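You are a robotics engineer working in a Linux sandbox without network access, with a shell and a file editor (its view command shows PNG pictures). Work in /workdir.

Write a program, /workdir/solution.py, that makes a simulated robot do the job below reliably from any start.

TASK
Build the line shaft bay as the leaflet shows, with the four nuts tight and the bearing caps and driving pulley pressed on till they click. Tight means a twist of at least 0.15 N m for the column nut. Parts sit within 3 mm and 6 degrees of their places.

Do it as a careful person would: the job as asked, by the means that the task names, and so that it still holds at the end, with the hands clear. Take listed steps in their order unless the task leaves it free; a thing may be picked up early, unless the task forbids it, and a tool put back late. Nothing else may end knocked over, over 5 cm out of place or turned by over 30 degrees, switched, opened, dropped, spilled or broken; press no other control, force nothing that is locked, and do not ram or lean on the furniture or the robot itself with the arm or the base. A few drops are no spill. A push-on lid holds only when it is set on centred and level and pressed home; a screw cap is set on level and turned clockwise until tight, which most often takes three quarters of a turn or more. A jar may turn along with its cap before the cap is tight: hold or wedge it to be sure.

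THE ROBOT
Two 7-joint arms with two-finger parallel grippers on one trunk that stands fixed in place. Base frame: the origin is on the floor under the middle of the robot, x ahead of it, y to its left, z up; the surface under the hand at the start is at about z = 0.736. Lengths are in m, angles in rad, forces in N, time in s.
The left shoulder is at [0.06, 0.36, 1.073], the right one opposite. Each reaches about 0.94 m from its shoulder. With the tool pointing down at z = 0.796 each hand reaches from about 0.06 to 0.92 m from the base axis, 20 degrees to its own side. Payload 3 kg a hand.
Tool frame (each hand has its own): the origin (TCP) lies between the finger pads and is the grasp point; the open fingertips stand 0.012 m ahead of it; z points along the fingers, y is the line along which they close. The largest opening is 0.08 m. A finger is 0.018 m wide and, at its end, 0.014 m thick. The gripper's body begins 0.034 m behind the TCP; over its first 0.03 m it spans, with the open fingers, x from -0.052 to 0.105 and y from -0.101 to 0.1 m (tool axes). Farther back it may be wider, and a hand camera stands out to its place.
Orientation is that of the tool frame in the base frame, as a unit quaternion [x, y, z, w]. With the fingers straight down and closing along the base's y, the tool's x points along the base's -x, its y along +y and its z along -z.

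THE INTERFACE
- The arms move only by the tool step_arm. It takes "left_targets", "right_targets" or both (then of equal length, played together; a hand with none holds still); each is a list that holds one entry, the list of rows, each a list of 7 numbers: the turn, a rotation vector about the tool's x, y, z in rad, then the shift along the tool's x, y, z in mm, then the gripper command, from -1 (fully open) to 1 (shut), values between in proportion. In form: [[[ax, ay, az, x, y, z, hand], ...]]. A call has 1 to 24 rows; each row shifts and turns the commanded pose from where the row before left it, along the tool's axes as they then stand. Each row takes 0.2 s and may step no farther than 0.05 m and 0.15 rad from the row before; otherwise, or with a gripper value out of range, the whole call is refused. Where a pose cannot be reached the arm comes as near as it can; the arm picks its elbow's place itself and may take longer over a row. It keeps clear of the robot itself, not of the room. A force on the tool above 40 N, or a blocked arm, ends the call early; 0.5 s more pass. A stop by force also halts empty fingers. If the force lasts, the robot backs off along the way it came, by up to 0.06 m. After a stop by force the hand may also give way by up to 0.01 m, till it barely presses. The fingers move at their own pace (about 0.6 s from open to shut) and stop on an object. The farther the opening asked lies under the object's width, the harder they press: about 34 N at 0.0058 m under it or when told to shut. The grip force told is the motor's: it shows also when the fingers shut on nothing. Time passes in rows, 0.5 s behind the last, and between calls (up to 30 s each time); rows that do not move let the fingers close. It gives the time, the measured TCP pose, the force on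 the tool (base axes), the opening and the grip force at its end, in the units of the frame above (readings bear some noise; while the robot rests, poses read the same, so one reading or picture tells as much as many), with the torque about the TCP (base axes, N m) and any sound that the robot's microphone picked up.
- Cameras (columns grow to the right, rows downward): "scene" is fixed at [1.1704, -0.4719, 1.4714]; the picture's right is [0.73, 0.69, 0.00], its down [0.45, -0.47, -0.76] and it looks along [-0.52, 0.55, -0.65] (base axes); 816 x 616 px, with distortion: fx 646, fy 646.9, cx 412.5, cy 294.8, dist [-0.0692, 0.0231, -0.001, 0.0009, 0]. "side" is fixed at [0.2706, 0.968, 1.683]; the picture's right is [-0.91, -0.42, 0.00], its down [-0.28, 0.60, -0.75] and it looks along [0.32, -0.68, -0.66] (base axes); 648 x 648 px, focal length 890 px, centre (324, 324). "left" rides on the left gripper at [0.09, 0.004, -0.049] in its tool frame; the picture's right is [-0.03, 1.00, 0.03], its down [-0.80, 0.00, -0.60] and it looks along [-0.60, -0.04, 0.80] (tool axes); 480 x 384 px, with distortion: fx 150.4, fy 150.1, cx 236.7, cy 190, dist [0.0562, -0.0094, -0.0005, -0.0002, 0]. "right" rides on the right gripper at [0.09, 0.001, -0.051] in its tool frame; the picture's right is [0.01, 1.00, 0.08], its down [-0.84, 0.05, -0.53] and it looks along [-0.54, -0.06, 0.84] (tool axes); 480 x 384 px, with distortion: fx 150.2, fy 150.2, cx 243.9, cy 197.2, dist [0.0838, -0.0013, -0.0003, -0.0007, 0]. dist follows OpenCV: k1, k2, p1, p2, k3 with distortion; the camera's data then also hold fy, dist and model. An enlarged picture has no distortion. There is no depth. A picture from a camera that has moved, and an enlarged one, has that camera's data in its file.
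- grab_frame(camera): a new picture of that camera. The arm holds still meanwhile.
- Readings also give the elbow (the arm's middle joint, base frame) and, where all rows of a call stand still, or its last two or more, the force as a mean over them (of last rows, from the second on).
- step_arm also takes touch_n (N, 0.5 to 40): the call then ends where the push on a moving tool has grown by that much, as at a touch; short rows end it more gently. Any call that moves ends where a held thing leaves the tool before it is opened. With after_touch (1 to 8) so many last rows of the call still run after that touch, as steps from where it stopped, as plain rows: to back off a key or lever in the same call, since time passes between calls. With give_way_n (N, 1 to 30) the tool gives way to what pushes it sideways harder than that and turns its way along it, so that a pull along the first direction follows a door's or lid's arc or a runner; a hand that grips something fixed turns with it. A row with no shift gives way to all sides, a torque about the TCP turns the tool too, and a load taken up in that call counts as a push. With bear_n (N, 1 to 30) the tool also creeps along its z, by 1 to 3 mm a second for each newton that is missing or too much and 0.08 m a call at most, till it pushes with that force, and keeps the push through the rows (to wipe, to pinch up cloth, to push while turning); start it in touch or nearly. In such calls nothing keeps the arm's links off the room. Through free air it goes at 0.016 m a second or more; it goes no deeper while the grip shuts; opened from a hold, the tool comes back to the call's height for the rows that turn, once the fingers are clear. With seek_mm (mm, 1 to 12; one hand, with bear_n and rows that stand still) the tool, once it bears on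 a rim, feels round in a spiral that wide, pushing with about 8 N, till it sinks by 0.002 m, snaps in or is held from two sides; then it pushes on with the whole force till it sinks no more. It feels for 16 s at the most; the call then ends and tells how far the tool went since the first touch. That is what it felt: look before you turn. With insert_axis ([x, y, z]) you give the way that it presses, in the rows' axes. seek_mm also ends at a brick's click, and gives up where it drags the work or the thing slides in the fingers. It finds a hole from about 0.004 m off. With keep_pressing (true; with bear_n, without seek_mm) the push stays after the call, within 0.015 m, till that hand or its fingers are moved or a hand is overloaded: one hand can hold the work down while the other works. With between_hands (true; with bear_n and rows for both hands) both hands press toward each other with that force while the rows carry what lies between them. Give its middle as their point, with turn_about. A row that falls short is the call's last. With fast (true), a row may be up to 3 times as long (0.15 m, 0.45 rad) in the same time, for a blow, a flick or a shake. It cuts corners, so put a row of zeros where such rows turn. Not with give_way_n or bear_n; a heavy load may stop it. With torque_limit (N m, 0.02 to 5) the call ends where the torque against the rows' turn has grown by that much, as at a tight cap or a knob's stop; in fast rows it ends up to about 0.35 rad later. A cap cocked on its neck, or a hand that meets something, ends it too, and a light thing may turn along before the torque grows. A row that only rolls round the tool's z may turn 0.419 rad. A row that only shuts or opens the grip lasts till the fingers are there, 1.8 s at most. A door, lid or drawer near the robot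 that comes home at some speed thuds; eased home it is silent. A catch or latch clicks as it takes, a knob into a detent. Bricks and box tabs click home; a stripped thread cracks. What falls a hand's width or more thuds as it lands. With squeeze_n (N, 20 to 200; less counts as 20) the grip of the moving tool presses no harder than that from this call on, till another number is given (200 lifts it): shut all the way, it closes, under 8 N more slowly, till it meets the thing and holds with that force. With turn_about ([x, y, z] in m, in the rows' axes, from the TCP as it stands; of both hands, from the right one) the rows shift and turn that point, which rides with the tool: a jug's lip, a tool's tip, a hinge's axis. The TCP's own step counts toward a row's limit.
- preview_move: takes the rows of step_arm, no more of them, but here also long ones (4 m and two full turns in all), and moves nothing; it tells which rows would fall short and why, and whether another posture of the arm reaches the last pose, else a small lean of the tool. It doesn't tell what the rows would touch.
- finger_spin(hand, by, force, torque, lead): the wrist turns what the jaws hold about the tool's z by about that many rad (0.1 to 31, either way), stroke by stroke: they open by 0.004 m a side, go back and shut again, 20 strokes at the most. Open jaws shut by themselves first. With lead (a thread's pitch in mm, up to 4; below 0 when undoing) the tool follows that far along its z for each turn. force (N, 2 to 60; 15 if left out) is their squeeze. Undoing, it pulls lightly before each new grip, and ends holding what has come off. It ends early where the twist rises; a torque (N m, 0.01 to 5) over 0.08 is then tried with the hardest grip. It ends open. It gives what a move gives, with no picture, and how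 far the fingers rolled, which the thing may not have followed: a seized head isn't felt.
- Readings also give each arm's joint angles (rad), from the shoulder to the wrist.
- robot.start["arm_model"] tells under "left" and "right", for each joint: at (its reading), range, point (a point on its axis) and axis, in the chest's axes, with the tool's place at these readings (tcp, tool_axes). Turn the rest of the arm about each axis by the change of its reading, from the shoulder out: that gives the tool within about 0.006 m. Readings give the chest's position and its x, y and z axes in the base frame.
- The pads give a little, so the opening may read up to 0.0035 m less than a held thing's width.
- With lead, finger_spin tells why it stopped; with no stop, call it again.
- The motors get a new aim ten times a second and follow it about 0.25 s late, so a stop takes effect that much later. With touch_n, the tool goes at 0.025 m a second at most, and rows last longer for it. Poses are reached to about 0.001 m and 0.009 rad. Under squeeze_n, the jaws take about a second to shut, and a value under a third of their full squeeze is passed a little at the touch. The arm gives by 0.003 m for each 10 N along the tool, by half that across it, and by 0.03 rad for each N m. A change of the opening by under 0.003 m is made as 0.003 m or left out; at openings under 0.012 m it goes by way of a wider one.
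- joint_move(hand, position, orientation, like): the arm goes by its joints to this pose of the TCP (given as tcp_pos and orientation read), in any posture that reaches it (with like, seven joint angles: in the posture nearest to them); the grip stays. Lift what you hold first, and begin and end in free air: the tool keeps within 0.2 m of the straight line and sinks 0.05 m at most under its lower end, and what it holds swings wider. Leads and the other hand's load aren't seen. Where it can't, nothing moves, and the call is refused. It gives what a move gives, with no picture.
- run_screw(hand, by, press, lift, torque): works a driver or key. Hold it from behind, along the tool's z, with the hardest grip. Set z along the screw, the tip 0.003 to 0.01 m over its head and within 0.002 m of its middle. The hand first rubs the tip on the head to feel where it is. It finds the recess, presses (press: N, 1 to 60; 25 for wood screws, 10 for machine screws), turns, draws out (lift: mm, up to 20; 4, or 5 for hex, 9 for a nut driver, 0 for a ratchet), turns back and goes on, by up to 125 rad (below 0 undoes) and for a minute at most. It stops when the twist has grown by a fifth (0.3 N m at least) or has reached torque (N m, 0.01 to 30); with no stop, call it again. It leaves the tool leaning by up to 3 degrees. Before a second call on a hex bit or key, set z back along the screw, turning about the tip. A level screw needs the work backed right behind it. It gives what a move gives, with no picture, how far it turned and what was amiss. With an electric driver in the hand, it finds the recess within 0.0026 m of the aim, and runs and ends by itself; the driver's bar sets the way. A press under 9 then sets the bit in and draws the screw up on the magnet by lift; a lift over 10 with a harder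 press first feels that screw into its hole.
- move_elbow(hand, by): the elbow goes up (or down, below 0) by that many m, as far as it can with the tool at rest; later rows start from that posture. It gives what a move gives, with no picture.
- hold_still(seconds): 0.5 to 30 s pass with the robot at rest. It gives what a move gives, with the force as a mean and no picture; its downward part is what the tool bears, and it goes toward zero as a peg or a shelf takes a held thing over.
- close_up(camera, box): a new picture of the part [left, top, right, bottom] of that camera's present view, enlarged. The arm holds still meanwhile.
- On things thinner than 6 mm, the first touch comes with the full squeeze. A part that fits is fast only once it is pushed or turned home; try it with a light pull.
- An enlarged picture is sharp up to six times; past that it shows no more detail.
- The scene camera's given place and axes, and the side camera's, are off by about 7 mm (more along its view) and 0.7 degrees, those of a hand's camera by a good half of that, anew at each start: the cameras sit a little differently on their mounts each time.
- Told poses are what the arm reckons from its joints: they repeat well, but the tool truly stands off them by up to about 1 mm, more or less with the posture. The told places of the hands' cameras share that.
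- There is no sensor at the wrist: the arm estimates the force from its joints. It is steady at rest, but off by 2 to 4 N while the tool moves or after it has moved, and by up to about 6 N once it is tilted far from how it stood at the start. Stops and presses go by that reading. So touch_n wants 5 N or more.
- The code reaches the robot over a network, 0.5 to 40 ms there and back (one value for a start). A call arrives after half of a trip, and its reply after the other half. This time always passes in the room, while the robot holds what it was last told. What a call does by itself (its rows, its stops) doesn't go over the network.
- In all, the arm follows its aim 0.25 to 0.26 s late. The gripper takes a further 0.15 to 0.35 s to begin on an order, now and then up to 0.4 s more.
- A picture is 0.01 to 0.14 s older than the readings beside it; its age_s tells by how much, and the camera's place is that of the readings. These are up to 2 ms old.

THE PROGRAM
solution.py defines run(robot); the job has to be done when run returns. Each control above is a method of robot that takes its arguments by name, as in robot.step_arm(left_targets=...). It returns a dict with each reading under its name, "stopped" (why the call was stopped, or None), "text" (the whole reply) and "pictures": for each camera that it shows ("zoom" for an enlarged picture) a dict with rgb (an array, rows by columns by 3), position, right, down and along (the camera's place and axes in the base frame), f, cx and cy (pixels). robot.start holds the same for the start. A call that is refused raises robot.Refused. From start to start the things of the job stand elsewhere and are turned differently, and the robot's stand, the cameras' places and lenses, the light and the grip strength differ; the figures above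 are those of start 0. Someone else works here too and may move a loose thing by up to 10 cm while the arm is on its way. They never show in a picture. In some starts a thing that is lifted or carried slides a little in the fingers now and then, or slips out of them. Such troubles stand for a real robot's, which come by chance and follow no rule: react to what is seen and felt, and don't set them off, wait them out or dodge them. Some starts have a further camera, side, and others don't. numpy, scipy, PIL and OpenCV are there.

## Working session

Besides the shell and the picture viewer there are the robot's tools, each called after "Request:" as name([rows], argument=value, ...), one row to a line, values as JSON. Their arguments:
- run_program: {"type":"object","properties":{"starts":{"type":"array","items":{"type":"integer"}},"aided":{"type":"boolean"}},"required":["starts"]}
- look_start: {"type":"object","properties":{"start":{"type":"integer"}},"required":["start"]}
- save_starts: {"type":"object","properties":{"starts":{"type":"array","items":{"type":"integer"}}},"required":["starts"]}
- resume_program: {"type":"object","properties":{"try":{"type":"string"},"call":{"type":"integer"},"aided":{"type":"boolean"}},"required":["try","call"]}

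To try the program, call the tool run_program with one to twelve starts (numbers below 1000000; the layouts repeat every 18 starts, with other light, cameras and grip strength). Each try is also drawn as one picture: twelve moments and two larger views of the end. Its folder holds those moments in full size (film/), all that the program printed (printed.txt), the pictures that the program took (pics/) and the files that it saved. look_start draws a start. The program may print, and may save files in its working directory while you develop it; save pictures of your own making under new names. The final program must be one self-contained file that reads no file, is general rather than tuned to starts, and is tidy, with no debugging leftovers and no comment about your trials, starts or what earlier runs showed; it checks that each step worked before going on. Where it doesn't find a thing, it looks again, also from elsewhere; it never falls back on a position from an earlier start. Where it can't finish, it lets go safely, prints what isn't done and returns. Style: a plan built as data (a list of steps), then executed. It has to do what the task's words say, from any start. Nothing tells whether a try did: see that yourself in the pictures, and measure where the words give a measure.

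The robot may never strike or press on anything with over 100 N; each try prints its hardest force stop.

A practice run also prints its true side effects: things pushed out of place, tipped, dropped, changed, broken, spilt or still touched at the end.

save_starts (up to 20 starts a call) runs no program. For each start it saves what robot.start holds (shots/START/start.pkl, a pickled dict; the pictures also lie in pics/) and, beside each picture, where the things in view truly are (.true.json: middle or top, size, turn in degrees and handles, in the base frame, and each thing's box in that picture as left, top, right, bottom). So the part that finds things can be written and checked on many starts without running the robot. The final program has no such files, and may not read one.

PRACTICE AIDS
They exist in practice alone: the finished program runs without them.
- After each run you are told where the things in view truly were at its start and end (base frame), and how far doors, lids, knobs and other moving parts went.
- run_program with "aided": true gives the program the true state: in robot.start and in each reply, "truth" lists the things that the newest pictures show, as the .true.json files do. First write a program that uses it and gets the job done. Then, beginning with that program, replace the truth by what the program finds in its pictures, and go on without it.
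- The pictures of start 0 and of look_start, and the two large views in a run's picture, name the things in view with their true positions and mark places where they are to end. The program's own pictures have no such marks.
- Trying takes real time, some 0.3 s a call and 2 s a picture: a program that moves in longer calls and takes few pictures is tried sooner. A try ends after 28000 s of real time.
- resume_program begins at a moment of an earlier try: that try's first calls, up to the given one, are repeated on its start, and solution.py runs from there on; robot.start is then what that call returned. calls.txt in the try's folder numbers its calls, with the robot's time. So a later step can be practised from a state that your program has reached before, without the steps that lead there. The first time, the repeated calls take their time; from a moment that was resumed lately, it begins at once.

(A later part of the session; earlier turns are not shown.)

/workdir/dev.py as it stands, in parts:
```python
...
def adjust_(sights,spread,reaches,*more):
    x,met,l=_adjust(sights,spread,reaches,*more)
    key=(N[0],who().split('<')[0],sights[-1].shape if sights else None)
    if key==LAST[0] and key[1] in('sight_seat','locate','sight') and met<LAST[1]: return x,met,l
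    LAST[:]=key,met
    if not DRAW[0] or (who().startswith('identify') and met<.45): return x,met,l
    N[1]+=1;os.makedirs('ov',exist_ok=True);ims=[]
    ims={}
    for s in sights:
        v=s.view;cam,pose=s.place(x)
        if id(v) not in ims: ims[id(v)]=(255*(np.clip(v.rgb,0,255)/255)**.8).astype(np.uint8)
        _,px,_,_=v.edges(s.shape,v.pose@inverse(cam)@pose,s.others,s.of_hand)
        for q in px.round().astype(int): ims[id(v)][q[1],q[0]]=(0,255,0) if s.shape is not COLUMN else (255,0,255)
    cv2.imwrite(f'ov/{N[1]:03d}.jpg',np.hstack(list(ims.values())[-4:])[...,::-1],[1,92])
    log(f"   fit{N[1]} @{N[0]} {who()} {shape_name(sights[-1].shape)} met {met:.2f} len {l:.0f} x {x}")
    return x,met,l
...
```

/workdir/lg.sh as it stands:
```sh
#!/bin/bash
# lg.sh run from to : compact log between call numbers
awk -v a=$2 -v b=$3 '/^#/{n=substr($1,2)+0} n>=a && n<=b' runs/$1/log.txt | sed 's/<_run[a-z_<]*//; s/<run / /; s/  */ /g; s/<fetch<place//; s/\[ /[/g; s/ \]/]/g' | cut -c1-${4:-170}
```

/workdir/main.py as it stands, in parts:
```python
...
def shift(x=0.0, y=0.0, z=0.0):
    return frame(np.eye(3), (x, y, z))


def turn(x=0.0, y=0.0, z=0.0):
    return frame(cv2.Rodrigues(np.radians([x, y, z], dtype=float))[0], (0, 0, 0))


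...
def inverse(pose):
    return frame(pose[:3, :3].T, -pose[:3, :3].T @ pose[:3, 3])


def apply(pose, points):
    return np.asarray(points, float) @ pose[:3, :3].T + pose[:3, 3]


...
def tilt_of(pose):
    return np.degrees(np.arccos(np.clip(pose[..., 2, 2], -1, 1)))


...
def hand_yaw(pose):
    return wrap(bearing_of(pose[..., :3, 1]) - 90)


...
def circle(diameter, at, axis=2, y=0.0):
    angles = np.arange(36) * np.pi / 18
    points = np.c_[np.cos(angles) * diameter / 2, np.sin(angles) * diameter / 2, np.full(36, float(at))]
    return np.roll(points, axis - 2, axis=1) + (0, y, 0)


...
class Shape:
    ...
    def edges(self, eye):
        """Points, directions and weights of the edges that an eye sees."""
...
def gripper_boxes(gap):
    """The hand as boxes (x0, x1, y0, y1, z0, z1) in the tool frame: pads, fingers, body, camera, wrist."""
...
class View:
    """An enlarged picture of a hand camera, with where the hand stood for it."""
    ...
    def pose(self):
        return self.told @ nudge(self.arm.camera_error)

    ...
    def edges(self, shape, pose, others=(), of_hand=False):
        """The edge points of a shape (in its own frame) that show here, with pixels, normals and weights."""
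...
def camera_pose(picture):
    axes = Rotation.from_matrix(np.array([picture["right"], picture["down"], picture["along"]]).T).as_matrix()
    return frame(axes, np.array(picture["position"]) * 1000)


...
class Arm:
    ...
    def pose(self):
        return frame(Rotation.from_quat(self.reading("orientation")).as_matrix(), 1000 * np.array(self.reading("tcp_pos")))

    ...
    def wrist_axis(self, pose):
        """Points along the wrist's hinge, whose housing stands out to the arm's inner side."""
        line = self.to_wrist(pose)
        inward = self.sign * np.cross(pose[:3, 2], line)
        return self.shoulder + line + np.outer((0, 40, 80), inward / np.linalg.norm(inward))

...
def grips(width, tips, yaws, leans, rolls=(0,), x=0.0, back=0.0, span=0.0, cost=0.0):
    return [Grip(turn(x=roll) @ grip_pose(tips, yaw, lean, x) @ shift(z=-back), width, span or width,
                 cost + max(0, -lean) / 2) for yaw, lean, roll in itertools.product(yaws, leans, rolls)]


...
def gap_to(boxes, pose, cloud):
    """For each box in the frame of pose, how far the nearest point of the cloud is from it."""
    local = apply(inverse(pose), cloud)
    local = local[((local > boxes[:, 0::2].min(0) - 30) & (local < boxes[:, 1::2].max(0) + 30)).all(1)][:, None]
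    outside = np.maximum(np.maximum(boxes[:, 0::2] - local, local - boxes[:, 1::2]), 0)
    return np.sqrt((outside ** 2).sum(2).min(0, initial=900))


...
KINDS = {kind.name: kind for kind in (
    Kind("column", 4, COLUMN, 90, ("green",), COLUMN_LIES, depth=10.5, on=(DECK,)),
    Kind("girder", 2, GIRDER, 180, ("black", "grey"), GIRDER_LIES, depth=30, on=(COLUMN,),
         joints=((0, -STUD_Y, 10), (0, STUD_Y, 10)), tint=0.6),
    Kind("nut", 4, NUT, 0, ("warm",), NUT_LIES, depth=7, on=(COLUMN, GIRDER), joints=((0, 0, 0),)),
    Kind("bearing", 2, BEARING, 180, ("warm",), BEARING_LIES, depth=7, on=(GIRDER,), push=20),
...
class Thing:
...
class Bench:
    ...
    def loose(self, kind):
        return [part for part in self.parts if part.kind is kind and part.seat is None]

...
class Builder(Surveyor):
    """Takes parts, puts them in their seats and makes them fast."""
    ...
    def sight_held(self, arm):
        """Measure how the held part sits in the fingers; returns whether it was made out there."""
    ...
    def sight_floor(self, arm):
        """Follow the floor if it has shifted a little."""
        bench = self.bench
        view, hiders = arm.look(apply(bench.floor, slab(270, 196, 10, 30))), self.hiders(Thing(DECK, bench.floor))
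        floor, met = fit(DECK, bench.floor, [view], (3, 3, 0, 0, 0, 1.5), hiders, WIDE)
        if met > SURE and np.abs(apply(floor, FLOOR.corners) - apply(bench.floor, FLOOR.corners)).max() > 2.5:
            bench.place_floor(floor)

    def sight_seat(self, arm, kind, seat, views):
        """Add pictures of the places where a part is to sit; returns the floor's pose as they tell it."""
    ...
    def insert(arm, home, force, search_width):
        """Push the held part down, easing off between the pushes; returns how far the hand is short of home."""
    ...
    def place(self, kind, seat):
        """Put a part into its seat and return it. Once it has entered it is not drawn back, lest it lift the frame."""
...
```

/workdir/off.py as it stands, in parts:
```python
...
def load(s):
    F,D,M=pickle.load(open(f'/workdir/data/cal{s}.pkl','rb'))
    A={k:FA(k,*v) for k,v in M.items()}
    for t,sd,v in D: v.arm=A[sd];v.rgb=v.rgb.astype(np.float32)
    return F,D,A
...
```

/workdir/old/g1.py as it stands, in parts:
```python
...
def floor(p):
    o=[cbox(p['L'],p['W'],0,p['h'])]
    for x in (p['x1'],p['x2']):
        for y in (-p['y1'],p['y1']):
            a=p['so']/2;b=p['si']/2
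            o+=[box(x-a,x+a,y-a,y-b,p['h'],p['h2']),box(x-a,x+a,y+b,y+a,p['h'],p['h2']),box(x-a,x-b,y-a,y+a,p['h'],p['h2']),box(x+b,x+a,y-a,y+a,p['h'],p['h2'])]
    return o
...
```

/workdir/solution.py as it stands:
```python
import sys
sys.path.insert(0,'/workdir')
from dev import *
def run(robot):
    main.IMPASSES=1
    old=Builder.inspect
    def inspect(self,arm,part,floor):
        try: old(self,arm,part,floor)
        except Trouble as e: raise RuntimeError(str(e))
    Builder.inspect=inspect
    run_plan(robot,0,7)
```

```bash
cd /workdir && cp main.py solution.py; cat > pm.py <<'EOF'
import cv2,numpy as np,sys
d=f'/workdir/runs/{sys.argv[1]}/';cols=int(sys.argv[2]);ims=[]
for c in map(int,sys.argv[3:]):
    im=cv2.imread(d+f'pics/{c:03d}_zoom.png');im=(255*(im/255)**.7).astype(np.uint8)
    cv2.putText(im,str(c),(5,25),0,.8,(0,255,255),2);ims.append(cv2.resize(im,(400,320)))
ims+=[np.zeros_like(ims[0])]*(-len(ims)%cols)
cv2.imwrite('/workdir/v/a.png',np.vstack([np.hstack(ims[i:i+cols]) for i in range(0,len(ims),cols)]));print('ok')
EOF
python3 pm.py 057_start6052 4 386 389 394 395 396 400 401 402 405 406 407 408 409 416 417 421; cat runs/057_start6052/pics/408_zoom.json | tr -d ' \n'; ls runs/057_start6052/pics | grep '^41'
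```

```text
411_zoom.json
411_zoom.png
412_zoom.json
412_zoom.png
415_zoom.json
415_zoom.png
416_zoom.json
416_zoom.png
417_zoom.json
417_zoom.png[ WARN:0@0.007] global loadsave.cpp:275 findDecoder imread_('/workdir/runs/057_start6052/pics/386_zoom.png'): can't open/read file: check file path/integrity
Traceback (most recent call last):
  File "/workdir/pm.py", line 4, in <module>
    im=cv2.imread(d+f'pics/{c:03d}_zoom.png');im=(255*(im/255)**.7).astype(np.uint8)
                                                       ~~^~~~
TypeError: unsupported operand type(s) for /: 'NoneType' and 'int'
cat: runs/057_start6052/pics/408_zoom.json: No such file or directory
```

```bash
cd /workdir && ls runs/057_start6052/pics | grep -E '^(3[89]|4[0-3]).?_.*png' | tr '\n' ' '; python3 pm.py 057_start6052 4 396 399 404 405 406 411 412 415 416 417 426 427 2>&1 | tail -1; head -8 runs/057_start6052/calls.txt; ls runs/057_start6052/pics | head -14 | tr '\n' ' '
```

```text
387_zoom.png 388_zoom.png 389_zoom.png 395_zoom.png 398_zoom.png 404_zoom.png 405_zoom.png 411_zoom.png 412_zoom.png 415_zoom.png 416_zoom.png 417_zoom.png 424_zoom.png 431_zoom.png 434_zoom.png 439_zoom.png TypeError: unsupported operand type(s) for /: 'NoneType' and 'int'
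1 3.0 s step_arm
2 3.9 s step_arm
3 5.7 s step_arm
4 6.4 s step_arm
5 7.2 s step_arm
6 8.2 s hold_still
7 8.2 s close_up
8 8.3 s close_up
000_left.json 000_left.png 000_right.json 000_right.png 000_scene.json 000_scene.png 000_side.json 000_side.png 008_zoom.json 008_zoom.png 009_zoom.json 009_zoom.png 012_zoom.json 012_zoom.png 
```

```bash
cd /workdir && cat > pm.py <<'EOF'
import cv2,numpy as np,sys,glob,os
def pics(run):
    d=f'/workdir/runs/{run}/'
    calls=[int(l.split()[0]) for l in open(d+'calls.txt') if 'close_up' in l]
    return dict(zip(calls,sorted(glob.glob(d+'pics/*_zoom.png'),key=lambda f:int(os.path.basename(f).split('_')[0]))))
if __name__=='__main__':
    P=pics(sys.argv[1]);cols=int(sys.argv[2]);ims=[]
    for c in map(int,sys.argv[3:]):
        im=cv2.imread(P[c]);im=(255*(im/255)**.7).astype(np.uint8)
        cv2.putText(im,str(c),(5,25),0,.8,(0,255,255),2);ims.append(cv2.resize(im,(400,320)))
    ims+=[np.zeros_like(ims[0])]*(-len(ims)%cols)
    cv2.imwrite('/workdir/v/a.png',np.vstack([np.hstack(ims[i:i+cols]) for i in range(0,len(ims),cols)]));print('ok')
EOF
python3 pm.py 057_start6052 4 386 389 394 395 400 401 402 405 406 407 408 409 416 417 421 422
```

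```text
ok
```

View /workdir/v/a.png

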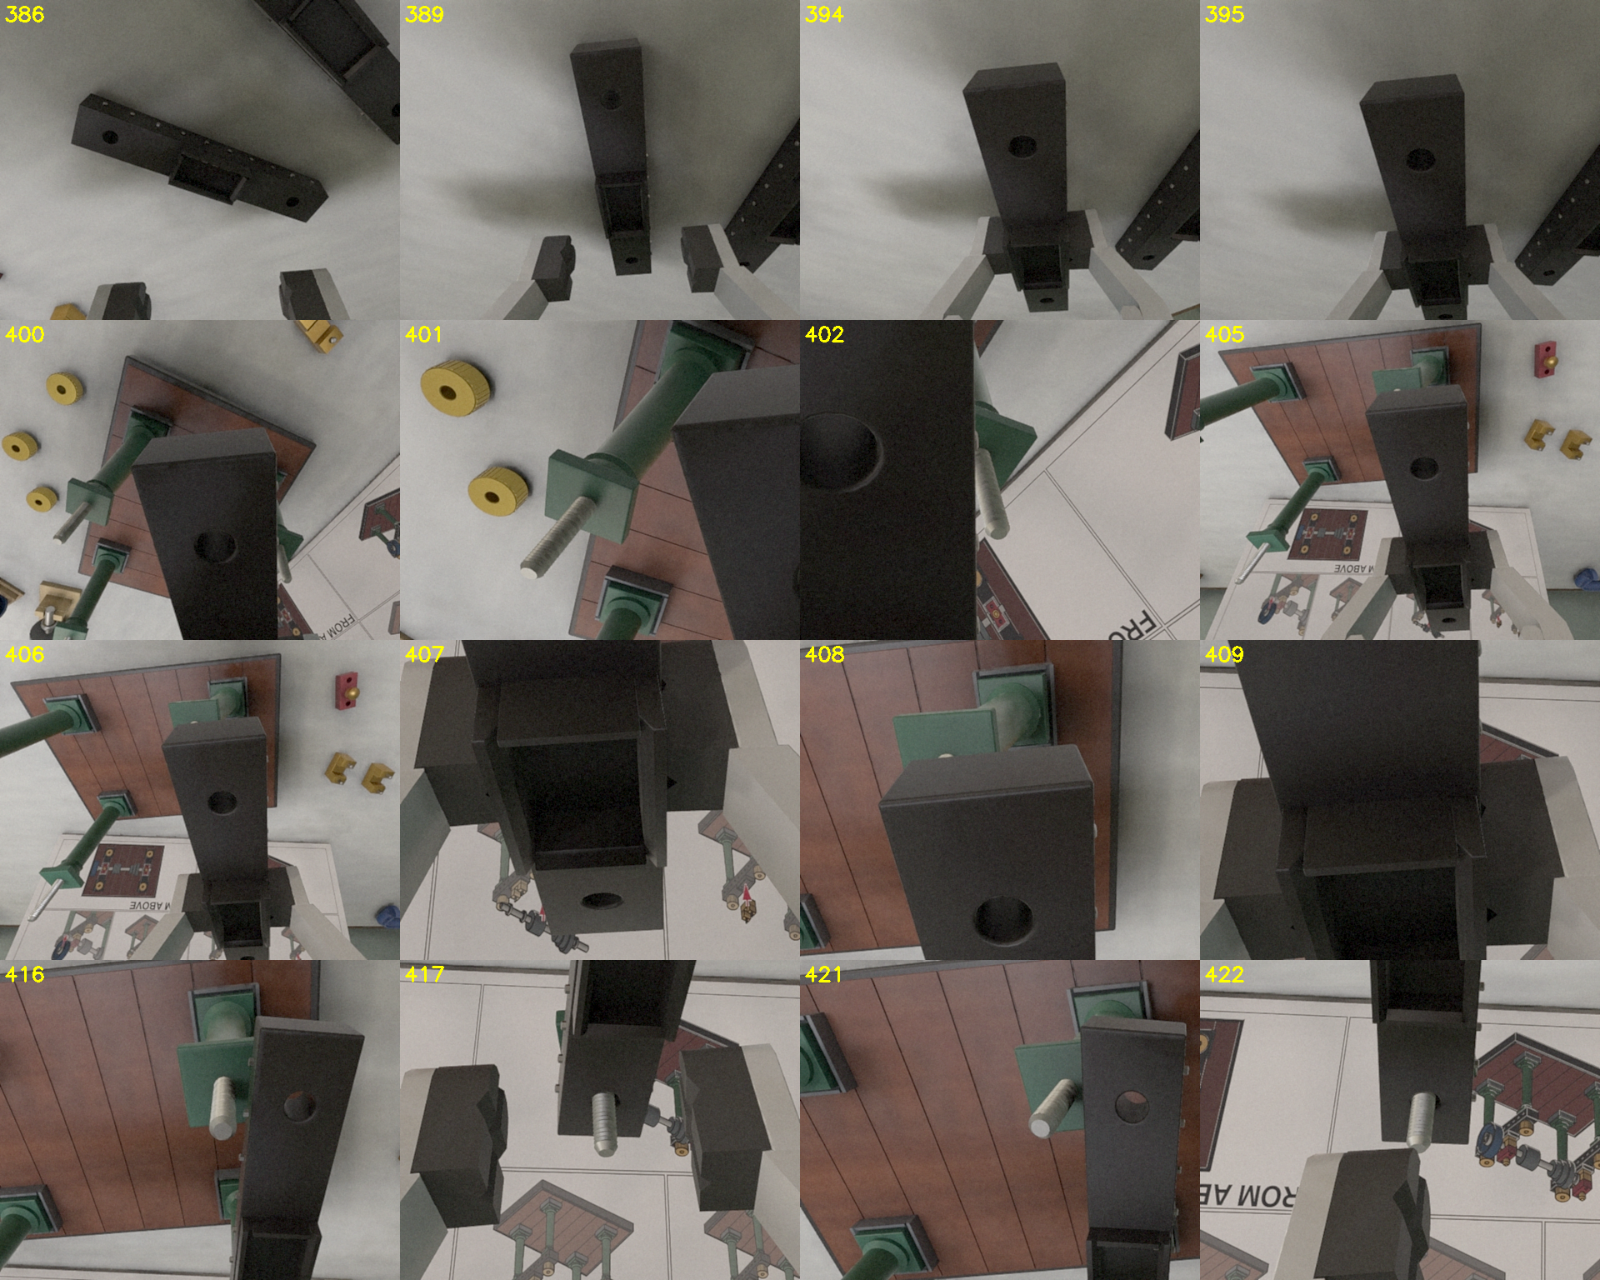

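```bash
cd /workdir && cat > t51.py <<'EOF'
import pickle,json,cv2,numpy as np,sys
import main
from main import *
from pm import pics
np.set_printoptions(precision=2,suppress=True,linewidth=200)
P=pics('057_start6052')
st=pickle.load(open('states/6052_6.pkl','rb'));s0=pickle.load(open('shots/0/start.pkl','rb'))
class R: start=s0
B=Builder(R());b=B.bench;b.floor,b.table,b.top=st['floor'],st['table'],st['top']
b.parts=[Thing(KINDS[k].shape,p,KINDS[k],KINDS[k].lies[sum(l)],s) for k,p,s,*l in st['parts']];b.fixtures=[Thing(getattr(main,k),p) for k,p in st['fix']]
for a,d in zip(B.arms,st['arms']): vars(a).update(d);a.held=None
arm=B.arms[0]
def p6(T): return np.r_[T[:3,3],Rotation.from_matrix(T[:3,:3]).as_rotvec(degrees=True)]
def pic(c):
    j=json.load(open(P[c][:-3]+'json'));j['rgb']=cv2.imread(P[c])[...,::-1];return j
def setpose(c,gap=23):
    j=pic(c);cam=camera_pose(j)
    return j,cam
j=pic(400);print({k:v for k,v in j.items() if k!='rgb'})
print(p6(b.floor))
for c in (400,401,402,405,408,409,416): print(c,p6(camera_pose(pic(c))@inverse(arm.mount)),hand_yaw(camera_pose(pic(c))@inverse(arm.mount)))
EOF
python3 t51.py; ./lg.sh 058_start6052 255 300 200 | grep -n "fit\|TAKE\|line_up" | tail -30
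```

```text
{'position': [0.7196, 0.165, 1.0187], 'right': [0.7788, 0.6271, 0.0122], 'down': [0.5284, -0.6664, 0.5261], 'along': [0.3381, -0.4033, -0.8504], 'f': 332.4, 'cx': 276.2, 'cy': 228.9, 'age_s': 0.049}
[784.05  11.58 745.82   0.     0.   -75.56]
400 [780.28  98.59 967.    69.81 165.44  -0.22] -45.75676693627125
401 [780.28  98.59 967.    69.81 165.44  -0.22] -45.75676693627125
402 [780.28  98.59 967.    69.81 165.44  -0.22] -45.75676693627125
405 [ 765.43   83.33  926.73   23.09 -178.26   -0.28] 14.760571145572612
408 [ 765.54   83.33  926.74   23.09 -178.26   -0.28] 14.760310111144975
409 [ 765.54   83.33  926.74   23.09 -178.26   -0.28] 14.760310111144975
416 [ 765.6    84.48  927.26   23.35 -178.21    0.25] 14.927077655841686
6: fit125 @260 inspect<inspect<place COLUMN met 0.61 len 226 x [-0.09 -0.36 -0.43 -0.44 -0.15 0.01]
9: TAKE girder 0 left w24 cost22 [662. 398. 760.] yaw43 tilt0 roll40 bend[28. 0.] slack193 -> [765. 84. 885.] yaw14 tilt0 roll36 bend[60. 0.] slack50
16: fit126 @267 sight<reach<take GIRDER met 0.67 len 395 x [-0.13 -0.01 -0.6 0. 0. 0.06]
17: fit127 @267 sight<reach<take GIRDER met 0.67 len 395 x [0.86 -0.01 -0.6 0. 0. -1.03]
20: fit128 @270 sight<reach<take GIRDER met 0.68 len 645 x [-0.16 -0.48 0.62 0. 0. -0.08]
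27: fit129 @279 best_of<sight_held<grasp GIRDER met 0.68 len 597 x [-1.08 -0.35 0.23 -0.04 0.1 -0.1]
28: fit130 @279 best_of<sight_held<grasp GIRDER met 0.69 len 598 x [-1.11 -0.35 -1.71 -0.02 0.07 -0.1]
29: fit131 @279 best_of<sight_held<grasp GIRDER met 0.27 len 573 x [-0.59 0.11 -0.39 -0.08 0.47 -0.07]
30: fit132 @279 best_of<sight_held<grasp GIRDER met 0.25 len 568 x [-0.22 0.51 -0.1 -0.08 0.2 -0.08]
31:#280 t344 step l go<travel<line_up p[663. 397.3 965.7] F[1.5 1.3 -0.1] M-0.23 g23.7/35 J[0.1 0.3 -0.2 2. 0.1 0.9 0.7]
32:#281 t347 step l go<travel<line_up p[778.2 98.9 966.1] F[1.8 1.2 0.3] M-0.17 g23.7/35 J[0.2 0.8 0.2 1.1 -0.1 1.2 -0.4]
33:#282 t348 hold l look<sight_floor<line_up p[778.1 99. 966.6] F[1.5 1. 0.2] M-0.11 g23.7/35 
34: fit133 @283 sight_floor<line_up<place DECK met 0.65 len 493 x [0.53 0.61 0. 0. 0. 0.11]
35: fit134 @285 sight_seat<line_up<place COLUMN met 0.61 len 423 x [-0.4 0.64 0.89 0. 0. -0.14 0.26 0.06 0. 0. 0. 0.3 -0.21 -0.02 0. 0. 0. 0.35]
36: fit135 @285 sight_seat<line_up<place COLUMN met 0.61 len 423 x [-0.4 0.64 0.9 0. 0. -0.14 0.27 0.06 0. 0. 0. 0.31 -0.21 -0.02 0. 0. 0. 0.39]
37: fit136 @285 sight_seat<line_up<place COLUMN met 0.62 len 445 x [-0.19 0.66 0.43 0. 0. -0.19 0.02 0.05 0. 0. 0. 0.02 0.04 -0.03 0. 0. 0. 0.37]
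38:#286 t352 step l line_up<place p[764.3 83.7 925.4] F[0.9 1.9 0.] M0.06 g23.7/35 
39:#287 t353 hold l sight_held<line_up<place p[764.3 84.1 925.] F[1.1 2. -0.4] M0.03 g23.7/35 
40: fit137 @290 best_of<sight_held<line_up GIRDER met 0.71 len 590 x [-0.09 0.42 -0.39 -0.18 -0.01 -0.03]
41: fit138 @290 best_of<sight_held<line_up GIRDER met 0.56 len 600 x [-0.14 0.24 -1.6 0.03 0.7 0.18]
42: fit139 @290 best_of<sight_held<line_up GIRDER met 0.32 len 556 x [-0.98 0.46 -0.66 0.04 0.26 0.42]
43: fit140 @290 best_of<sight_held<line_up GIRDER met 0.18 len 575 x [0.02 -0.11 -0.1 -0.01 -0.25 0.57]
44: fit141 @292 sight_seat<line_up<place COLUMN met 0.56 len 627 x [-0.33 0.65 0.87 0. 0. -0.09 0.26 0.04 0. 0. 0. 0.22 -0.21 -0.01 0. 0. 0. 0.34]
45: fit142 @292 sight_seat<line_up<place COLUMN met 0.57 len 627 x [-0.34 0.65 0.87 0. 0. -0.09 0.26 0.04 0. 0. 0. 0.21 -0.21 -0.01 0. 0. 0. 0.29]
46: fit143 @292 sight_seat<line_up<place COLUMN met 0.57 len 625 x [-0.34 0.65 0.86 0. 0. -0.1 0.26 0.05 0. 0. 0. 0.24 -0.2 -0.02 0. 0. 0. 0.34]
47:#293 t356 step l arrive<line_up<place p[764.4 84.7 918.2] F[0.8 1.2 0.9] M-0.23 g23.7/35 
53: fit144 @300 inspect<inspect<place GIRDER met 0.67 len 247 x [-0.02 -0.39 -0.42 0.1 0.15 0.06]
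```

```bash
cd /workdir && ./lg.sh 058_start6052 293 299 200 | cut -c1-170; cat >> t51.py <<'EOF'
print('-----')
queue=[]
def look(self,points=None):
    c=queue.pop(0);j=pic(c);T=camera_pose(j)@inverse(self.mount);put(T);return View(j,self)
def put(T,gap=23.7):
    B.rig.readings.update(left_tcp_pos=T[:3,3]/1000,left_orientation=Rotation.from_matrix(T[:3,:3]).as_quat(),left_finger_gap=gap/1000)
Arm.look=look;Arm.settle=lambda s:None
_adj=main.adjust;OV=[]
def adj(sights,spread,reaches,*m):
    x,met,l=_adj(sights,spread,reaches,*m);print(f'  met {met:.2f} len {l:.0f}',x)
    ims={}
    for s in sights:
        v=s.view;cam,pose=s.place(x)
        if id(v) not in ims: ims[id(v)]=(255*(np.clip(v.rgb,0,255)/255)**.6).astype(np.uint8)
        _,px,_,_=v.edges(s.shape,v.pose@inverse(cam)@pose,s.others,s.of_hand)
        for q in px.round().astype(int): cv2.circle(ims[id(v)],tuple(map(int,q)),1,(0,255,0) if s.shape is not COLUMN else (255,0,255),-1)
    OV.append((met,list(ims.values())));return x,met,l
main.adjust=adj
g=min(b.loose(KINDS['girder']),key=lambda p:p.pose[1,3])
put(camera_pose(pic(394))@inverse(arm.mount));arm.held=g
arm.grasp=inverse(GIRDER_LIES[0].grips[0].pose);print(p6(arm.grasp))
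out=[]
queue+=[394,395,396];print('held',B.sight_held(arm),p6(arm.grasp));OV.clear()
queue+=[400];B.sight_floor(arm);print('floor',p6(b.floor));OV.clear()
seat=shift(-75,0,CAPITAL_Z);views=[]
queue+=[401,402];f=B.sight_seat(arm,g.kind,seat,views);print('seat',p6(f@seat));OV.clear()
put(camera_pose(pic(405))@inverse(arm.mount))
queue+=[405,406,407];print('held',B.sight_held(arm),p6(arm.grasp));out+=max(OV,key=lambda o:o[0])[1];OV.clear()
queue+=[408,409];f=B.sight_seat(arm,g.kind,seat,views);print('seat',p6(f@seat));out+=max(OV,key=lambda o:o[0])[1][:3]
print('hand',p6(f@seat@inverse(arm.grasp)),p6(f@seat@turn(z=180)@inverse(arm.grasp)))
cv2.imwrite('v/a.png',np.vstack([np.hstack(out[:3]),np.hstack(out[3:])])[...,::-1]);print('ok')
EOF
python3 t51.py | sed -n '/-----/,$p'
```

```text
#293 t356 step l arrive<line_up<place p[764.4 84.7 918.2] F[0.8 1.2 0.9] M-0.23 g23.7/35 
#294 t359 step l insert<place {'touch_n': 7} p[764.8 84.2 885.4] F[1.8 1.3 1.9] M-0.09 g23.7/35 
#295 t360 step l insert<place {'bear_n': 12.0} p[765.1 84. 885.4] F[-0.6 2.7 10.8] M-0.10 g23.7/35 
#296 t362 step l release<place p[765. 84. 885.4] F[2.1 1.4 1.1] M-0.17 g30.7/0 
#297 t363 step l release<place p[764.5 83. 924.2] F[2. 1. 0.1] M-0.18 g30.7/0 
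#298 t364 hold l look<inspect<inspect p[764.6 83. 924.3] F[2. 1. 0.3] M-0.19 g30.7/0 
 fit144 @300 inspect<inspect<place GIRDER met 0.67 len 247 x [-0.02 -0.39 -0.42 0.1 0.15 0.06]
-----
[   0.      0.     14.5   127.28 -127.28   -0.  ]
  met 0.67 len 587 [ 0.02  0.12  0.82 -0.02 -0.05 -0.05]
  met 0.68 len 587 [ 0.01  0.11 -1.13 -0.02 -0.07 -0.05]
  met 0.45 len 572 [-0.4   0.42 -1.08  0.01  1.8  -0.32]
  met 0.33 len 562 [-1.12  0.74 -0.75 -0.06  0.11 -0.07]
held True [   0.01    0.12   15.42 -127.21  127.32   -0.08]
  met 0.63 len 492 [0.74 0.48 0.   0.   0.   0.06]
floor [784.05  11.58 745.82   0.     0.   -75.56]
  met 0.42 len 403 [-0.47  0.64  0.52  0.    0.   -0.08 -0.14  0.02  0.    0.    0.   -0.94  0.2   0.02  0.    0.    0.    0.09]
  met 0.46 len 409 [ 0.23  0.14  0.87  0.    0.    0.72 -0.47 -0.16  0.    0.    0.   -0.23  0.48  0.14  0.    0.    0.   -0.64]
  met 0.45 len 402 [-0.38  0.97  0.47  0.    0.   -0.01  0.18  0.02  0.    0.    0.   -0.01 -0.09  0.01  0.    0.    0.    0.03]
  met 0.46 len 410 [ 0.23  0.14  0.87  0.    0.    0.72 -0.47 -0.16  0.    0.    0.   -0.25  0.49  0.14  0.    0.    0.   -0.59]
  met 0.45 len 391 [-1.57  1.14  0.27  0.    0.   -1.15  0.23  0.34  0.    0.    0.    1.37 -0.13 -0.19  0.    0.    0.    1.05]
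  met 0.31 len 406 [-0.49 -2.19  0.14  0.    0.   -0.24 -0.4   0.03  0.    0.    0.   -1.41  0.2   0.01  0.    0.    0.   -0.35]
  met 0.42 len 401 [-0.55  0.67  0.53  0.    0.   -0.15 -0.11  0.03  0.    0.    0.   -1.29  0.17  0.02  0.    0.    0.    0.15]
seat [765.53  84.02 871.29   0.     0.   -74.83]
  met 0.67 len 583 [-0.01 -0.   -0.08 -0.1   0.04 -0.03]
  met 0.51 len 574 [-0.07  0.03 -1.12 -0.11  0.86 -0.09]
  met 0.39 len 566 [-0.23  0.38 -1.02 -0.07  1.04 -0.15]
  met 0.22 len 564 [ 0.45  0.42 -0.42 -0.08  0.53  0.28]
held True [   0.01    0.15   15.33  127.12 -127.31    0.15]
  met 0.40 len 595 [-0.32  0.24  0.9   0.    0.    0.28 -0.34 -0.02  0.    0.    0.    1.02  0.36  0.05  0.    0.    0.   -0.25]
  met 0.41 len 602 [ 0.46  0.14  0.92  0.    0.    0.95 -0.45 -0.22  0.    0.    0.   -0.47  0.46  0.18  0.    0.    0.   -0.78]
  met 0.37 len 600 [-0.08  0.89  0.31  0.    0.    0.23  0.01  0.01  0.    0.    0.    2.57  0.07 -0.    0.    0.    0.   -0.2 ]
  met 0.41 len 596 [-0.05  0.18  0.95  0.    0.    0.53 -0.38 -0.1   0.    0.    0.    0.19  0.39  0.11  0.    0.    0.   -0.47]
  met 0.32 len 587 [-1.08  0.38  0.63  0.    0.   -0.55 -0.35  0.16  0.    0.    0.   -0.11  0.38 -0.06  0.    0.    0.    0.47]
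  met 0.27 len 593 [-0.13 -1.83 -0.01  0.    0.    0.02 -0.26 -0.    0.    0.    0.    0.29  0.1   0.01  0.    0.    0.   -0.42]
  met 0.39 len 594 [-0.1   0.56 -0.03  0.    0.   -0.01 -0.54  0.    0.    0.    0.   -0.1   0.59  0.01  0.    0.    0.   -0.05]
seat [765.59  83.79 871.34   0.     0.   -74.61]
hand [765.63  83.69 886.67 -23.97 178.39  -0.2 ] [ 765.55   83.9   886.67 -178.27  -23.95    0.01]
ok
```

View /workdir/v/a.png

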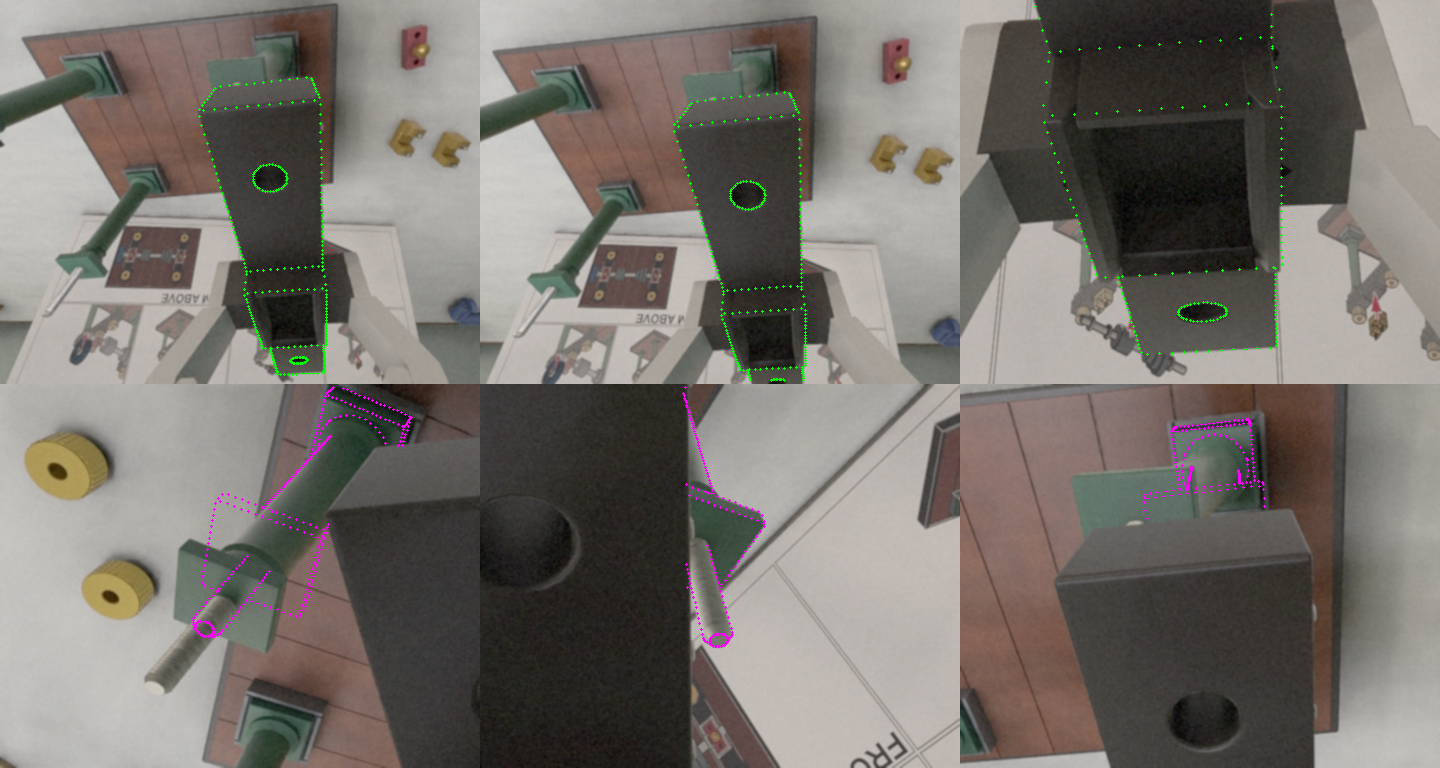

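```bash
cd /workdir && sed -n 285,345p runs/057_start6052/calls.txt | awk '{printf "%s %s %s; ",$1,$2,substr($4,1,4)}'; echo; python3 - <<'EOF'
import sys,json,pickle,numpy as np
sys.path.insert(0,'/workdir')
from pm import pics
P=pics('057_start6052')
for c,f in P.items():
    if 270<c<385: print(c,json.load(open(f[:-3]+'json'))['position'],end='; ')
EOF
```

```text
285 382.6 step; 286 383.7 step; 287 384.7 hold; 288 384.8 clos; 289 388.3 step; 290 389.3 hold; 291 389.3 clos; 292 390.8 step; 293 392.5 step; 294 393.6 step; 295 394.6 hold; 296 394.7 clos; 297 394.7 clos; 298 396.5 step; 299 400.1 step; 300 401.0 step; 301 402.0 hold; 302 402.1 clos; 303 402.1 clos; 304 404.1 step; 305 405.4 step; 306 406.5 step; 307 407.9 step; 308 409.9 step; 309 413.2 step; 310 414.8 step; 311 415.8 hold; 312 415.8 clos; 313 416.1 clos; 314 424.5 step; 315 425.5 hold; 316 425.5 clos; 317 426.7 step; 318 434.2 step; 319 437.9 step; 320 439.0 step; 321 440.1 hold; 322 440.1 clos; 323 443.6 step; 324 444.6 hold; 325 444.6 clos; 326 446.2 step; 327 447.8 step; 328 449.0 step; 329 450.0 hold; 330 450.0 clos; 331 450.1 clos; 332 451.7 step; 333 455.4 step; 334 456.5 hold; 335 456.5 clos; 336 456.5 clos; 337 457.9 step; 338 459.2 step; 339 460.3 step; 340 461.7 step; 341 463.0 step; 342 467.0 step; 343 468.5 step; 344 469.6 hold; 345 469.6 clos; 
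278 [0.6542, 0.282, 1.1264]; 279 [0.6542, 0.282, 1.1264]; 282 [0.6542, 0.3722, 1.1266]; 288 [0.7314, 0.3618, 0.8923]; 291 [0.7132, 0.2819, 0.8477]; 296 [0.7138, 0.2815, 0.837]; 297 [0.7138, 0.2815, 0.8369]; 302 [0.8031, 0.4386, 0.8368]; 303 [0.8031, 0.4386, 0.8368]; 312 [0.7064, 0.5031, 1.0918]; 313 [0.7064, 0.5031, 1.0918]; 316 [0.707, 0.4129, 1.0905]; 322 [0.8275, 0.37, 0.9225]; 325 [0.8045, 0.3869, 0.8782]; 330 [0.8034, 0.387, 0.8677]; 331 [0.8034, 0.387, 0.8677]; 335 [0.7729, 0.3982, 0.8073]; 336 [0.7729, 0.3982, 0.8073]; 345 [0.7432, 0.392, 1.0829]; 346 [0.7432, 0.3921, 1.0829]; 347 [0.7432, 0.392, 1.0829]; 352 [0.7092, 0.3282, 0.9508]; 355 [0.7626, 0.4156, 0.9063]; 361 [0.7637, 0.4158, 0.8958]; 362 [0.7637, 0.4158, 0.8958]; 367 [0.6574, -0.0252, 0.9511]; 368 [0.6574, -0.0251, 0.9511]; 371 [0.7271, 0.0257, 0.9114]; 372 [0.7271, 0.0257, 0.9114]; 373 [0.7271, 0.0257, 0.9114]; 380 [0.7277, 0.0251, 0.9293]; 
```

```bash
cd /workdir && python3 - <<'EOF'
import sys,json
sys.path.insert(0,'/workdir')
from pm import pics
P=pics('057_start6052');last=None
for c,f in P.items():
    p=[round(v*1000) for v in json.load(open(f[:-3]+'json'))['position']]
    if 110<c<280 and p!=last: print(c,p,end='; ')
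    last=p
EOF
echo; python3 pm.py 057_start6052 4 278 288 367 368 371 372 373 380
```

```text
114 [726, 282, 1090]; 121 [728, -280, 1089]; 129 [793, 343, 967]; 132 [763, 251, 923]; 137 [763, 250, 912]; 145 [727, 283, 1091]; 149 [727, 193, 1091]; 155 [779, 341, 951]; 158 [814, 438, 906]; 163 [814, 437, 897]; 168 [726, 148, 952]; 172 [796, 198, 912]; 181 [796, 197, 931]; 189 [769, -75, 934]; 192 [760, -178, 889]; 198 [760, -177, 878]; 203 [809, -141, 934]; 207 [757, -72, 894]; 216 [756, -70, 911]; 221 [875, -304, 934]; 224 [855, -231, 888]; 229 [854, -231, 878]; 234 [611, 36, 933]; 238 [709, -33, 893]; 247 [708, -33, 912]; 254 [813, 257, 939]; 257 [925, 267, 895]; 262 [930, 258, 883]; 268 [729, 300, 914]; 278 [654, 282, 1126]; 
ok
```

View /workdir/v/a.png

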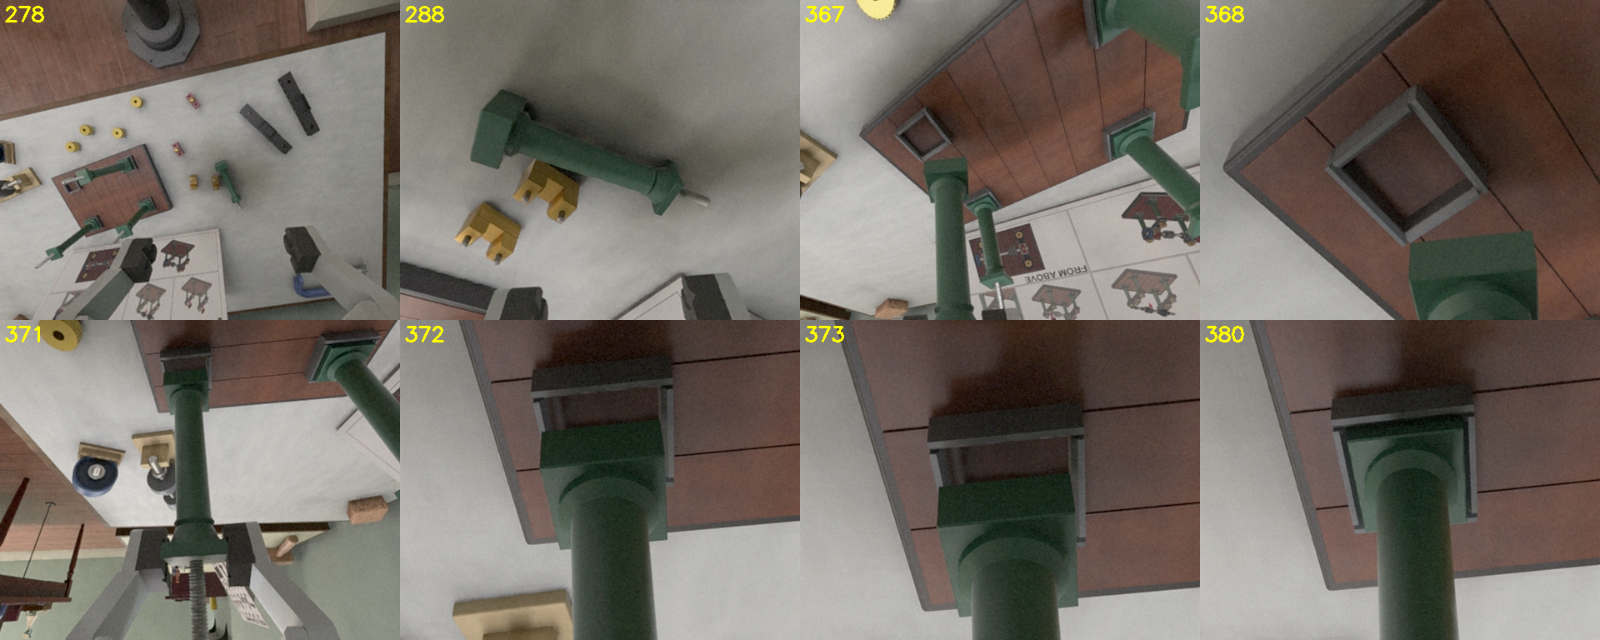

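```bash
cd /workdir && sed -n '1,/^def pic/p' t51.py > t52.py && cat >> t52.py <<'EOF'
    j=json.load(open(P[c][:-3]+'json'));j['rgb']=cv2.imread(P[c])[...,::-1];return j
col=b.floor@shift(-75,-55,20);out=[]
for c,side in ((239,1),(247,1),(278,0),(312,0),(345,0),(367,0)):
    arm=B.arms[side];j=pic(c);v=View(j,arm)
    pts,px,_,_=v.edges(COLUMN,col,(),True)
    lo,hi=px.min(0),px.max(0);mid=(lo+hi)/2;half=max((hi-lo).max()*.7,20);k=220/half
    M=np.array([[k,0,220-k*mid[0]],[0,k,220-k*mid[1]]])
    im=cv2.warpAffine((255*(j['rgb']/255)**.65).astype(np.uint8),M,(440,440),flags=cv2.INTER_CUBIC)
    for q in px: cv2.circle(im,tuple(int(round(u)) for u in M@np.r_[q,1]),1,(255,0,255),-1) if k<3 else im.__setitem__(tuple(np.clip((M@np.r_[q,1]).round().astype(int),0,439)[::-1]),(255,0,255))
    cv2.putText(im,str(c),(5,25),0,.8,(255,255,0),2);out.append(im)
cv2.imwrite('v/a.png',np.vstack([np.hstack(out[:3]),np.hstack(out[3:])])[...,::-1]);print('ok')
arm=B.arms[0]
cloud=apply(col,COLUMN.cloud)
for c in (362,367,371,380,386):
    T=camera_pose(pic(c))@inverse(arm.mount);print(c,T[:3,3],round(float(hand_yaw(T))),round(float(tilt_of(T@DOWN))),gap_to(gripper_boxes(24),T,cloud))
T=camera_pose(pic(371))@inverse(arm.mount);print(gap_to(gripper_boxes(24),shift(z=-21)@T,cloud),apply(inverse(shift(z=-21)@T)@col,(0,0,133.6)),arm.wrist_axis(shift(z=-21)@T))
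EOF
python3 t52.py
```

```text
Traceback (most recent call last):
  File "/workdir/t52.py", line 20, in <module>
    lo,hi=px.min(0),px.max(0);mid=(lo+hi)/2;half=max((hi-lo).max()*.7,20);k=220/half
          ~~~~~~^^^
ValueError: zero-size array to reduction operation minimum which has no identity
```

```bash
cd /workdir && python3 - <<'EOF'
s=open('t52.py').read()
s=s.replace("    lo,hi=px.min(0)","    print(c,len(px))\n    if not len(px): px=np.array([[0,0],[480,384.]])\n    lo,hi=px.min(0)")
open('t52.py','w').write(s)
EOF
python3 t52.py
```

```text
239 225
247 227
278 374
312 0
345 0
367 93
ok
362 [811.65 325.73 877.04] -60 20 [30. 30. 30. 30. 30. 30. 30. 30.]
367 [754.65 -55.67 931.64] -16 20 [30. 30. 30. 30. 30. 30. 30. 30.]
371 [749.39 -73.9  892.76] -76 20 [30.   30.   30.   30.   30.   30.   25.74 30.  ]
380 [749.79 -74.59 910.92] -76 20 [30. 30. 30. 30. 30. 30. 30. 30.]
386 [663.2  396.63 841.18] -17 0 [30. 30. 30. 30. 30. 30. 30. 30.]
[30.   30.   30.   30.   30.   30.   18.57 30.  ] [130.71  -0.64 -76.94] [[ 655.71   31.13 1047.22]
 [ 637.42   -2.83 1057.79]
 [ 619.13  -36.8  1068.36]]
```

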